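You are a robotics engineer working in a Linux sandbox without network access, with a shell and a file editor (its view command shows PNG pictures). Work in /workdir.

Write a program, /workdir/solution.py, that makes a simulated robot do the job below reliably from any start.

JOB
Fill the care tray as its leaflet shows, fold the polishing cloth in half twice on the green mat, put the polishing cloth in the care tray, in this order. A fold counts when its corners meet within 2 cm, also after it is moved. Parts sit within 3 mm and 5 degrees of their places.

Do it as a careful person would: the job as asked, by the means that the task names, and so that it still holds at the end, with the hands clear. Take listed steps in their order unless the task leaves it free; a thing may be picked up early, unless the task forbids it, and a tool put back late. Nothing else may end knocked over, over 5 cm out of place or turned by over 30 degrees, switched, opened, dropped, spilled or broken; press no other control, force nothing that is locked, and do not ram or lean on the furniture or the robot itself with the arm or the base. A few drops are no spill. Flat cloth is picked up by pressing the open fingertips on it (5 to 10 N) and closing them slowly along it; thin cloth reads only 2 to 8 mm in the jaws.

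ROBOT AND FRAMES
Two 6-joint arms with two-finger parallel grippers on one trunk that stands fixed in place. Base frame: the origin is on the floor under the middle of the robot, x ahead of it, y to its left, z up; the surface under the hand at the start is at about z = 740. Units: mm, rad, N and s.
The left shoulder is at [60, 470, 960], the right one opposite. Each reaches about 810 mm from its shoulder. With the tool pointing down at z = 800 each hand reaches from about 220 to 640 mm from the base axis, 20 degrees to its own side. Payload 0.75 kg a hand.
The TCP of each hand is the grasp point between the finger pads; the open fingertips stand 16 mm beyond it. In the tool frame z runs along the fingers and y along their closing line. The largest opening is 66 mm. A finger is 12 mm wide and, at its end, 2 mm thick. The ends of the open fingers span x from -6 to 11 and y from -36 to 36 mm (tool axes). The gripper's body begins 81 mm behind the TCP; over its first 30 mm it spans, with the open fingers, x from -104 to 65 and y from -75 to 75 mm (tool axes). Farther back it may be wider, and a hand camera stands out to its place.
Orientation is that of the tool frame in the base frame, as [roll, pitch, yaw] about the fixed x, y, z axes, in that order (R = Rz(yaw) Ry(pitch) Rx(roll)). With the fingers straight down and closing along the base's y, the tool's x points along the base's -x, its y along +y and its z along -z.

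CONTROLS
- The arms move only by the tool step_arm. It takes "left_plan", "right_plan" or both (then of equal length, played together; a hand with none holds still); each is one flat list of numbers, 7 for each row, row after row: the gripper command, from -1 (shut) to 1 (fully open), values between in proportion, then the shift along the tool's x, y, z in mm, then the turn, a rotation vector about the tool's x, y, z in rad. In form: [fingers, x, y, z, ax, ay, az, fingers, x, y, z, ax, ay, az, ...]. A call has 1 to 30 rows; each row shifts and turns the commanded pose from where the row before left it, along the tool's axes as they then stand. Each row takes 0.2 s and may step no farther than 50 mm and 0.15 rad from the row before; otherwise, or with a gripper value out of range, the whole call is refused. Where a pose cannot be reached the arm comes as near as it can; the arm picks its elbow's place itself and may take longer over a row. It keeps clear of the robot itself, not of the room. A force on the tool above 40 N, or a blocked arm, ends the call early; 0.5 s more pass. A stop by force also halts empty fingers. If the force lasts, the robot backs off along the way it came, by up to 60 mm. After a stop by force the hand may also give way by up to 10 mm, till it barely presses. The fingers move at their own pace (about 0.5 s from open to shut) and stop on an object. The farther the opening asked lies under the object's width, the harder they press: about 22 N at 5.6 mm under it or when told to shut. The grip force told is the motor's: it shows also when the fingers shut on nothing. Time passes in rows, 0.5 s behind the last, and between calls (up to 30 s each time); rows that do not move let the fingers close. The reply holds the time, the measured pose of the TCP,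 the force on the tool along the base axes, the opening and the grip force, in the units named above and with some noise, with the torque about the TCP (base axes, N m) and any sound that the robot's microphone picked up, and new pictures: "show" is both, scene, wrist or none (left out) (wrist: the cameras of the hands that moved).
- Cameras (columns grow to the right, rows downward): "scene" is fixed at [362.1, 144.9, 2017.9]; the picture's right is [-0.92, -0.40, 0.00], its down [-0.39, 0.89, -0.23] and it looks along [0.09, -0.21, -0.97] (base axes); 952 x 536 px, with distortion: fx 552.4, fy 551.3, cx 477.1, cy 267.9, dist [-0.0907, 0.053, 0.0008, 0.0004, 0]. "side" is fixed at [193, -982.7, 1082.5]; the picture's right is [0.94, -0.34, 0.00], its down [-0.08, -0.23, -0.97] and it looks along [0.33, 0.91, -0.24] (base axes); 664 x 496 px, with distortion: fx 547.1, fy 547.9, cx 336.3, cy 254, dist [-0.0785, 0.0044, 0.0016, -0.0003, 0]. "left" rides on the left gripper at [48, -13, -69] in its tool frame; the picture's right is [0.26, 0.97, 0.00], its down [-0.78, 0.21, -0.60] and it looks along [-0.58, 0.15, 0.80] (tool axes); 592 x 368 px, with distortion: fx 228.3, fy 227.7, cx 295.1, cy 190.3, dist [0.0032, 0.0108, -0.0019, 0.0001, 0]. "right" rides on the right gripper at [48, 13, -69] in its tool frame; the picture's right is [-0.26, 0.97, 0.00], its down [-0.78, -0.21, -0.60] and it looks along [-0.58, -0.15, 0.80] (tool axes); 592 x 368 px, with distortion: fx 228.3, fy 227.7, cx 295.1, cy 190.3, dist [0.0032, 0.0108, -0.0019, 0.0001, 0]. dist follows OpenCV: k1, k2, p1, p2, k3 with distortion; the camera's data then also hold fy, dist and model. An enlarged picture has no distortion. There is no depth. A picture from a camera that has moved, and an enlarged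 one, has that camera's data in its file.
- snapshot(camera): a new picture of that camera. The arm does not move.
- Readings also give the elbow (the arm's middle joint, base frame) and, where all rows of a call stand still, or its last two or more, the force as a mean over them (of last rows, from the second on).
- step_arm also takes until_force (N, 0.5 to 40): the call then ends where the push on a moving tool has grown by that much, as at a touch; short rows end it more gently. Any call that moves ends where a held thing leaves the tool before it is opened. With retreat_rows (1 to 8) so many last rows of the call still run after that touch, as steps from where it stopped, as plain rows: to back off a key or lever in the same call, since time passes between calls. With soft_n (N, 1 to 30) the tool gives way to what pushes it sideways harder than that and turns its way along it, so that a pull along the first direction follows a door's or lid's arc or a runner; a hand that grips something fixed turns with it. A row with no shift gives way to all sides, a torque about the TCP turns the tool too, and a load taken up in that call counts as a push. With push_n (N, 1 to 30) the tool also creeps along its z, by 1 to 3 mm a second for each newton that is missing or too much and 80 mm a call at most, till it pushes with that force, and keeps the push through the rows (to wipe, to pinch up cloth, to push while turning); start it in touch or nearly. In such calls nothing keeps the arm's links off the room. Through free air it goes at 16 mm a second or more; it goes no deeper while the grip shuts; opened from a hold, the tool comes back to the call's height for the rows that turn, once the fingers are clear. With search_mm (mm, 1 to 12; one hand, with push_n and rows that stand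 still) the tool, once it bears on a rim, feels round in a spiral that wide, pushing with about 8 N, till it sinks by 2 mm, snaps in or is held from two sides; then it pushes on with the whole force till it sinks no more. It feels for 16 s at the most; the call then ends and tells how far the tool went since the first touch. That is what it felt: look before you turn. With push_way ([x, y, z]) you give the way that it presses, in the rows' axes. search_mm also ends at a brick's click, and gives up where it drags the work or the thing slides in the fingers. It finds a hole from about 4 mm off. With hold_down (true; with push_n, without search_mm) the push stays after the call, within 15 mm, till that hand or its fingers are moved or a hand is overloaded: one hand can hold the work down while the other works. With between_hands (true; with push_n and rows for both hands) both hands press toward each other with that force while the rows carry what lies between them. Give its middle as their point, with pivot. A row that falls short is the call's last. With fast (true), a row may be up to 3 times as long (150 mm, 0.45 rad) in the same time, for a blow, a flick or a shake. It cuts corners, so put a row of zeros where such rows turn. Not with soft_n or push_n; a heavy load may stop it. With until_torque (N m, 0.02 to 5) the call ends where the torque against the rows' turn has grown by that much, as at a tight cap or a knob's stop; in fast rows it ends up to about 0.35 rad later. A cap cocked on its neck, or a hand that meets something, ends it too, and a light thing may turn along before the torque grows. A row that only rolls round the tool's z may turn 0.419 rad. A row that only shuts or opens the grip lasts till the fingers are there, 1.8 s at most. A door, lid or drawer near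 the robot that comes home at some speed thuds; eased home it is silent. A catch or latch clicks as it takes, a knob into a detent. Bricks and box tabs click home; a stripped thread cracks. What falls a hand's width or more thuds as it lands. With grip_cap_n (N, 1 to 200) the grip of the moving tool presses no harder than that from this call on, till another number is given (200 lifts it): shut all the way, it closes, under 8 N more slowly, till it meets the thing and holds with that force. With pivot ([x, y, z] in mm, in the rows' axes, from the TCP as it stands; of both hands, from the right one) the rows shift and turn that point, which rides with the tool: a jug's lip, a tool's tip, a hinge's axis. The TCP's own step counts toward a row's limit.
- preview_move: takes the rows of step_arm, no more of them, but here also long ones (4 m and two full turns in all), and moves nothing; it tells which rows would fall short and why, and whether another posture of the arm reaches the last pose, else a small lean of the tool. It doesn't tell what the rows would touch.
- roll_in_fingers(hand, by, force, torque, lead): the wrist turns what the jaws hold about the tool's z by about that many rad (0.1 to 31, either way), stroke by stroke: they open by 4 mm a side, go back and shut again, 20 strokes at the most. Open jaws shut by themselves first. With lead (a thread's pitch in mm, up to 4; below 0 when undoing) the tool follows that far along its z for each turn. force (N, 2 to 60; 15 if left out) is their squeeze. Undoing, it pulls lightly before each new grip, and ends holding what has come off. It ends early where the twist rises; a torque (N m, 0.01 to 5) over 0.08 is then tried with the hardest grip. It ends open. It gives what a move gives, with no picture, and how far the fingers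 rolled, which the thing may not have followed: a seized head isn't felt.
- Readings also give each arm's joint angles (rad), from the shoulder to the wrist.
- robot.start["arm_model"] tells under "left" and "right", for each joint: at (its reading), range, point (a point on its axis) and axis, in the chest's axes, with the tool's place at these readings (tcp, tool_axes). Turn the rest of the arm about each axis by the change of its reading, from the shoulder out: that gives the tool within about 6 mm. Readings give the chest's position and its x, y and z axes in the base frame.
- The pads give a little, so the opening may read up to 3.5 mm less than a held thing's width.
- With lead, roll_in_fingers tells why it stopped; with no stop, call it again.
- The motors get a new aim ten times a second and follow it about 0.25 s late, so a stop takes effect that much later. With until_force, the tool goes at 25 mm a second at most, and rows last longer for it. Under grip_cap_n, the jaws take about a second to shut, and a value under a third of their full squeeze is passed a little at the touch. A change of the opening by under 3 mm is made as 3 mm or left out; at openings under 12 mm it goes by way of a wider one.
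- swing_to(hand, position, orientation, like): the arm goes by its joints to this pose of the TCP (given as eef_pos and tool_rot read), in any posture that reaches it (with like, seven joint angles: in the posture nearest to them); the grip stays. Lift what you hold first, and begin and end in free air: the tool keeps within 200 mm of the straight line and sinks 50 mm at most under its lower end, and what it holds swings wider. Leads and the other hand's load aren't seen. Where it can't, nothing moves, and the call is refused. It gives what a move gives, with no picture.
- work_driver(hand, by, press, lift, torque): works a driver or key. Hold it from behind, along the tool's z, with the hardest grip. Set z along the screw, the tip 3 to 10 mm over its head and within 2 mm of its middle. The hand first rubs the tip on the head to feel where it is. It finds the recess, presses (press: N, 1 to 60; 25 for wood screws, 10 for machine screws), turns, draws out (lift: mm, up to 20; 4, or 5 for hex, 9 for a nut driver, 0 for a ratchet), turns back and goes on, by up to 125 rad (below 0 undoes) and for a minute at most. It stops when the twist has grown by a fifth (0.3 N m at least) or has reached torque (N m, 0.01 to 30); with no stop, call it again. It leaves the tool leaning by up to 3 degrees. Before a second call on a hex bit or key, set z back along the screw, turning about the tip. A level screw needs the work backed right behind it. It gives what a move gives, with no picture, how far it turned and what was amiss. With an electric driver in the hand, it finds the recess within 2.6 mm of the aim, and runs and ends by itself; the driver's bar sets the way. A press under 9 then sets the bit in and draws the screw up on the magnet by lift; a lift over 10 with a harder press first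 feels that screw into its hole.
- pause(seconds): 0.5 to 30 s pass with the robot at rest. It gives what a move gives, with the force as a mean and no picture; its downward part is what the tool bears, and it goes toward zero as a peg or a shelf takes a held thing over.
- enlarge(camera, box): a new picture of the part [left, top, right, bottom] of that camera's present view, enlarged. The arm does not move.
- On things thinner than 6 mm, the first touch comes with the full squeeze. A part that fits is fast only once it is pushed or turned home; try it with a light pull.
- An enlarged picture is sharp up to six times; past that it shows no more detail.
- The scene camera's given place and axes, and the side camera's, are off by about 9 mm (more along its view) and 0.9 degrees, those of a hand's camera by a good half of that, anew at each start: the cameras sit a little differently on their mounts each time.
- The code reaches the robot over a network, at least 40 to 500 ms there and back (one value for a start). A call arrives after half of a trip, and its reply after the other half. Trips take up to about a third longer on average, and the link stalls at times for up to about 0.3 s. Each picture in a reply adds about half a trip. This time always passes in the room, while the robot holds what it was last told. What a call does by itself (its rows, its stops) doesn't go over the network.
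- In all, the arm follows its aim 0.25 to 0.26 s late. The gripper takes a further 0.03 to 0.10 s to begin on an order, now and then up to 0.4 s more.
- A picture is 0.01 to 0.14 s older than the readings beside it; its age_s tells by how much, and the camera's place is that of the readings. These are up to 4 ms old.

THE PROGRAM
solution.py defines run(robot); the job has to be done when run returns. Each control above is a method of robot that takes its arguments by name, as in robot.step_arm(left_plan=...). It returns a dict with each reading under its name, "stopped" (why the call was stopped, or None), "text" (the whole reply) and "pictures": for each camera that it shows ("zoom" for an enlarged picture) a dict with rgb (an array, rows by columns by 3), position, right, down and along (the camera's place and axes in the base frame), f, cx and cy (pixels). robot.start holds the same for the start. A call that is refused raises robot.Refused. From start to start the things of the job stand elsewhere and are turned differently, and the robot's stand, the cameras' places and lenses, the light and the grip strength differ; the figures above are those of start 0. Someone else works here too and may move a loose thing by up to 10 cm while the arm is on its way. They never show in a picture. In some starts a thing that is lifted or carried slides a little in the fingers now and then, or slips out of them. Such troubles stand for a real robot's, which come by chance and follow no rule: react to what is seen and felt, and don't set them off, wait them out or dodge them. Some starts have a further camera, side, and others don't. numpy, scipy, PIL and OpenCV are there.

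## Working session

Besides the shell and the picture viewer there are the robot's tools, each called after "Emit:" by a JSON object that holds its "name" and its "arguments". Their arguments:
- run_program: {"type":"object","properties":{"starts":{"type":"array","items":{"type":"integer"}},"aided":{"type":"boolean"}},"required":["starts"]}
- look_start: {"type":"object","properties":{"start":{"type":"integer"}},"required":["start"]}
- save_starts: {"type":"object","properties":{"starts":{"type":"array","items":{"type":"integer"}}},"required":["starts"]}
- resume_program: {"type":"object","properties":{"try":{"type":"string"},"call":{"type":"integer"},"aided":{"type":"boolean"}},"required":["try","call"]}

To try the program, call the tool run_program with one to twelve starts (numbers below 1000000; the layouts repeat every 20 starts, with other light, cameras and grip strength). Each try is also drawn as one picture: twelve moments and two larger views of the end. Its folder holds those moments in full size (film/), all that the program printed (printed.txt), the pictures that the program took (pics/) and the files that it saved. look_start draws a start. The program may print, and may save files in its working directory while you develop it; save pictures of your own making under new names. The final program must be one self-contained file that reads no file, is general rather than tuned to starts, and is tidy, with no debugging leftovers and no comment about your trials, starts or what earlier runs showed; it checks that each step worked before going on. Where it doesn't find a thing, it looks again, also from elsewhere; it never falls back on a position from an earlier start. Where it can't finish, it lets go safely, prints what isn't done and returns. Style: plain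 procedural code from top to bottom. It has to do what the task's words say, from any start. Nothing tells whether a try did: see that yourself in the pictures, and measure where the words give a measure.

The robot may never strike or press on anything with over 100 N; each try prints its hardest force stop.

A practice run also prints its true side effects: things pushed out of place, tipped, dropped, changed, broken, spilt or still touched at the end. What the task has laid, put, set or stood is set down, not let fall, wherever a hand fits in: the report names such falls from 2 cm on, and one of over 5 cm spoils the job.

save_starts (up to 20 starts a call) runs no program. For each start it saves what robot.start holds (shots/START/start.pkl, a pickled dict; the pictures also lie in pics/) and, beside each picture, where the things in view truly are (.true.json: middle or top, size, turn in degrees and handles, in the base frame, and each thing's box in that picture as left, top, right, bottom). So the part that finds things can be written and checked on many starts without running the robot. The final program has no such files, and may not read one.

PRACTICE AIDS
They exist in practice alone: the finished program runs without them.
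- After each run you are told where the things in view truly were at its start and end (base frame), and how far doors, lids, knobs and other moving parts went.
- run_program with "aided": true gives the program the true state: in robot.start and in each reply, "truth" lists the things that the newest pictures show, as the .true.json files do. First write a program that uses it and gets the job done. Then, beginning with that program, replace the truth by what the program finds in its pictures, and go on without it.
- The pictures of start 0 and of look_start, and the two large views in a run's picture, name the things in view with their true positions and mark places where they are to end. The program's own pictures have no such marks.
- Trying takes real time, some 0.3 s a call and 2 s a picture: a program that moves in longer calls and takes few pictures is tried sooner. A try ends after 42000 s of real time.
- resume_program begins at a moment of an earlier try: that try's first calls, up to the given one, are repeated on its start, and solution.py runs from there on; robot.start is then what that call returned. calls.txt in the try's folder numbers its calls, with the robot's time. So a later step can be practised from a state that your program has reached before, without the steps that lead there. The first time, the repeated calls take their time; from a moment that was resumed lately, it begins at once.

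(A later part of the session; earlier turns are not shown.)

```bash
cd /workdir && ls && cat final.py
```

```text
__pycache__
a1.py
a2.py
a3.py
a4.py
a5.py
a6.py
a7.py
bak
bak104
bak105
bak106
bak108
bak116
bak121
bak126
bak128
bak133
bak140
bak142
build.sh
c1.py
c10.py
c11.py
c2.py
c3.py
c4.py
c5.py
c6.py
c7.py
c8.py
c9.py
cand_107.py
cand_126.py
cand_133.py
cand_138.py
cand_142.py
corn.pkl
cx.py
d1.py
d10.py
d100.py
d101.py
d102.py
d103.py
d103b.py
d104.py
d105.py
d106.py
d107.py
d108.py
d109.py
d11.py
d110.py
d111.py
d112.py
d113.py
d114.py
d115.py
d116.py
d117.py
d118.py
d119.py
d12.py
d120.py
d121.py
d122.py
d123.py
d124.py
d13.py
d130.py
d131.py
d132.py
d133.py
d134.py
d135.py
d14.py
d141.py
d142.py
d143.py
d144.py
d145.py
d15.py
d16.py
d17.py
d18.py
d19.py
d2.py
d20.py
d21.py
d22.py
d23.py
d24.py
d25.py
d26.py
d27.py
d28.py
d29.py
d3.py
d30.py
d31.py
d32.py
d33.py
d34.py
d35.py
d36.py
d37.py
d38.py
d39.py
d4.py
d40.py
d41.py
d42.py
d43.py
d44.py
d45.py
d46.py
d47.py
d48.py
d49.py
d5.py
d50.py
d51.py
d52.py
d53.py
d54.py
d55.py
d56.py
d57.py
d58.py
d59.py
d6.py
d60.py
d61.py
d62.py
d63.py
d64.py
d65.py
d66.py
d67.py
d68.py
d7.py
d70.py
d71.py
d72.py
d73.py
d74.py
d75.py
d76.py
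d77.py
d78.py
d79.py
d8.py
d80.py
d81.py
d82.py
d83.py
d84.py
d85.py
d86.py
d87.py
d88.py
d89.py
d9.py
d90.py
d91.py
d92.py
d93.py
d94.py
d95.py
d96.py
d97.py
d98.py
d99.py
dbf.py
dd.py
dd2.py
devhook.py
dh.py
dv.py
e1.py
e2.py
e3.py
ed.py
eq.py
eq2.py
eqc.py
exp_common.py
ff.py
final.py
force.py
good_103.py
hh.sh
last.sh
mkck.py
montage.py
nn.sh
old_drag.txt
old_s4_096.txt
old_s5_078.txt
old_s5_096.txt
old_s6_055.txt
old_s6_058.txt
old_s6_062.txt
old_s6_068.txt
old_s6_069_drape.txt
old_s6_073.txt
old_s6_078.txt
old_s6_084.txt
old_s6_085.txt
old_s6_096.txt
only.py
p1.py
p10.py
p11.py
p12.py
p2.py
p3.py
pics
q1.py
q10.py
q11.py
q12.py
q13.py
q14.py
q15.py
q16.py
q17.py
q18.py
q18full.py
q19.py
q19full.py
q2.py
q20.py
q20full.py
q21.py
q21full.py
q22.py
q23.py
q24.py
q25.py
q26.py
q27.py
q28.py
q29.py
q3.py
q30.py
q31.py
q32.py
q4.py
q40.py
q41.py
q5.py
q6.py
q7.py
q8.py
q9.py
r1.py
r2.py
r3.py
r4.py
replay.py
rr.sh
runs
s0_head.py
s1_arm.py
s2_eye.py
s3_survey.py
s4_parts_eye.py
s5_parts.py
s6_cloth.py
s7_run.py
shots
side.sh
solution.py
ss.sh
start0
sv.sh
t1.py
t2.py
t3.py
t4.py
t88.sh
tt.sh
v
variant.txt
zz.sh
# build the clean program
import glob,re,py_compile,sys
src=''.join(open(f).read() for f in sorted(glob.glob('/workdir/s[0-8]_*.py')))
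out=[l for l in src.split('\n') if not (re.match(r'\s*(note\(|_[a-z]\w*(\(| = ))',l) or l.endswith('# DEV'))]
src=re.sub(r'\n{4,}','\n\n\n','\n'.join(out)).rstrip()+'\n'
dst=sys.argv[1] if len(sys.argv)>1 else '/workdir/solution.py'
open(dst,'w').write(src); py_compile.compile(dst,doraise=True)
import ast,builtins
tree=ast.parse(src); top={n.name for n in tree.body if isinstance(n,(ast.FunctionDef,ast.ClassDef))}|{x.id for n in tree.body if isinstance(n,ast.Assign) for t in n.targets for x in ast.walk(t) if isinstance(x,ast.Name)}|{(a.asname or a.name) for n in tree.body if isinstance(n,(ast.Import,ast.ImportFrom)) for a in n.names}
used={x.id for x in ast.walk(tree) if isinstance(x,ast.Name) and isinstance(x.ctx,ast.Load)}
print('unused top:',sorted(top-used-{'run'}))
for f in tree.body:
    if isinstance(f,ast.FunctionDef):
        st={x.id for x in ast.walk(f) if isinstance(x,ast.Name) and isinstance(x.ctx,ast.Store)}|{a.arg for x in ast.walk(f) if isinstance(x,ast.arguments) for a in x.args+x.kwonlyargs+[y for y in (x.vararg,x.kwarg) if y]}|{x.name for x in ast.walk(f) if isinstance(x,(ast.FunctionDef,ast.ExceptHandler)) and x is not f and x.name}
        ld={x.id for x in ast.walk(f) if isinstance(x,ast.Name) and isinstance(x.ctx,ast.Load)}
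        if ld-st-top-set(dir(builtins)): print('UNDEFINED',f.name,ld-st-top-set(dir(builtins)))
        if st-ld-{'_'}: print('unused',f.name,st-ld-{'_'})
print(len(src.split('\n')),'lines; longest',max(map(len,src.split('\n'))))
```

```bash
cd /workdir && cat hh.sh && ./hh.sh 145 | tail -120
```

```text
#!/bin/bash
cd /workdir; for d in runs/$1_*; do echo "== ${d##*start}"; grep -E "DROP|HUNT|SETBACK|GIVEUP|DONE" $d/notes.txt | grep -v "slipped out" | sed -E 's/ row ([0-9]+) .*/ r\1/; s/HUNT [a-z]+ [a-z]+ off/H/; s/ in tray frame//; s/SETBACK the [a-z]+ [a-z]+ /!/; s/\.0 / /g; s/\. / /g; s/\.\]/]/; s/polish |oil |wax //; s/is not where it was/nw/' | tr -s ' ' | tr '\n' ' ' | sed -E 's/DROP/\n D/g; s/(DONE [a-z]+ ([a-z]+ )?)+/ok /g' | cut -c1-420; echo; done
== 640

 D tin right r126 H 1.5 tilt 0 1 [-115 169 21] ok 

== 641

 D tin right r114 H 1.8 tilt 0 0 [-110 150 20] ok 

== 642

 D tin left r9 H 1.3 tilt 86 85 [117 497 26] H 2.4 tilt 88 88 [118 570 12] !had to be turned round 82 
 D tin right r7 H 2.2 tilt 0 1 [-94 243 21] 
 D tin right r4 H 2.5 tilt 0 1 [-104 240 21] ok 

== 643

 D tin right r138 ok 

== 645

 D tin right r96 H 3.5 tilt 86 87 [-116 182 28] 
 D tin right r110 H 4.2 tilt 85 87 [-118 136 27] 
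 D tin right r109 H 3.7 tilt 87 88 [-117 136 27] ok 

== 648

 D tin right r93 H 2.7 tilt 88 87 [-107 138 27] 
 D tin right r93 H 3.5 tilt 86 84 [-98 127 27] 
 D tin right r138 ok 

== 649

 D tin right r123 ok 

== 653

 D tin right r139 H 0.9 tilt 0 1 [-97 185 21] ok 

== 655

 D tin right r134 H 1 tilt 0 2 [-110 183 21] ok 

== 802
ok 
```

```bash
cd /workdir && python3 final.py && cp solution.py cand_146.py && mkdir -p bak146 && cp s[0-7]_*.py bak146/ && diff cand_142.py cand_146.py
```

```text
unused top: []
2181 lines; longest 120
59a60
> # The shiny tin shows other colours when it has "fallen" over.
61c62
<     "polish tin": dict(hole=(-121, 66), width=50, height=36, grips=(31,), stack=[
---
>     "polish tin": dict(hole=(-121, 66), width=50, height=36, grips=(31,), fallen=("lit green", "white", "grey"), stack=[
82a84
>     "lit green": ((0.14, -0.14, -0.14), (0.28, 0.075, 0.075)),
944,946c946,948
< def on_the_level(shift, swing=0.4):
<     """The spread of a thing that may have shifted and turned on a level top."""
<     return np.diag([shift, shift, 0.3, 0.002, 0.002, swing])
---
> def on_the_ground(shift, swing, tilt):
>     """The spread of a thing that may have shifted and turned, and may be tilted by what lies under it."""
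>     return np.diag([shift, shift, 0.3 + 10 * tilt, tilt, tilt, swing])
987a990,991
>     if pose[2, 2] < 0.9 and "fallen" in shape_of(name):
>         pieces = [(colour, corners) for colour, (_, corners) in zip(PARTS[name]["fallen"], pieces)]
1033a1038,1043
> def upturned(name, spot):
>     """Only a squat part can come to rest on its top."""
>     shape = PARTS[name]
>     return [frame(spot + UP * shape["height"], turn([np.pi, 0, 0]))] if shape["width"] > shape["height"] else []
> 
> 
1100c1110,1111
<         fits = [fit_part(w, view, name, pose, on_the_level(3), 3)]
---
>         tilt = 0.002 if abs(pose[2, 2]) > 0.9 else 2.5 / shape_of(name)["height"]
>         fits = [fit_part(w, view, name, pose, on_the_ground(3, 0.4, tilt), 3)]
1102c1113
<             fits.append(fit_part(w, view, name, pose, on_the_level(4), 6))
---
>             fits.append(fit_part(w, view, name, pose, on_the_ground(4, 0.4, tilt), 6))
1278c1289
<     stances, best = (standing,) if name == "stand" else (standing, lying), (0.0, None)
---
>     stances, best = (standing,) if name == "stand" else (standing, lying, upturned), (0.0, None)
1299a1311
>         w.arms[hand].gap = 0.0 if w.arms[hand].holds else OPEN
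1330c1342
<     for name in lost:
---
>     for name in sorted(lost, key=lambda name: name not in w.taken_from):
1606c1618
<     shown = {name: fit_part(w, view, name, hole_pose(w, name), on_the_level(1, 0.02), 2)[1] for name in w.seated}
---
>     shown = {name: fit_part(w, view, name, hole_pose(w, name), on_the_ground(1, 0.02, 0), 2)[1] for name in w.seated}
```

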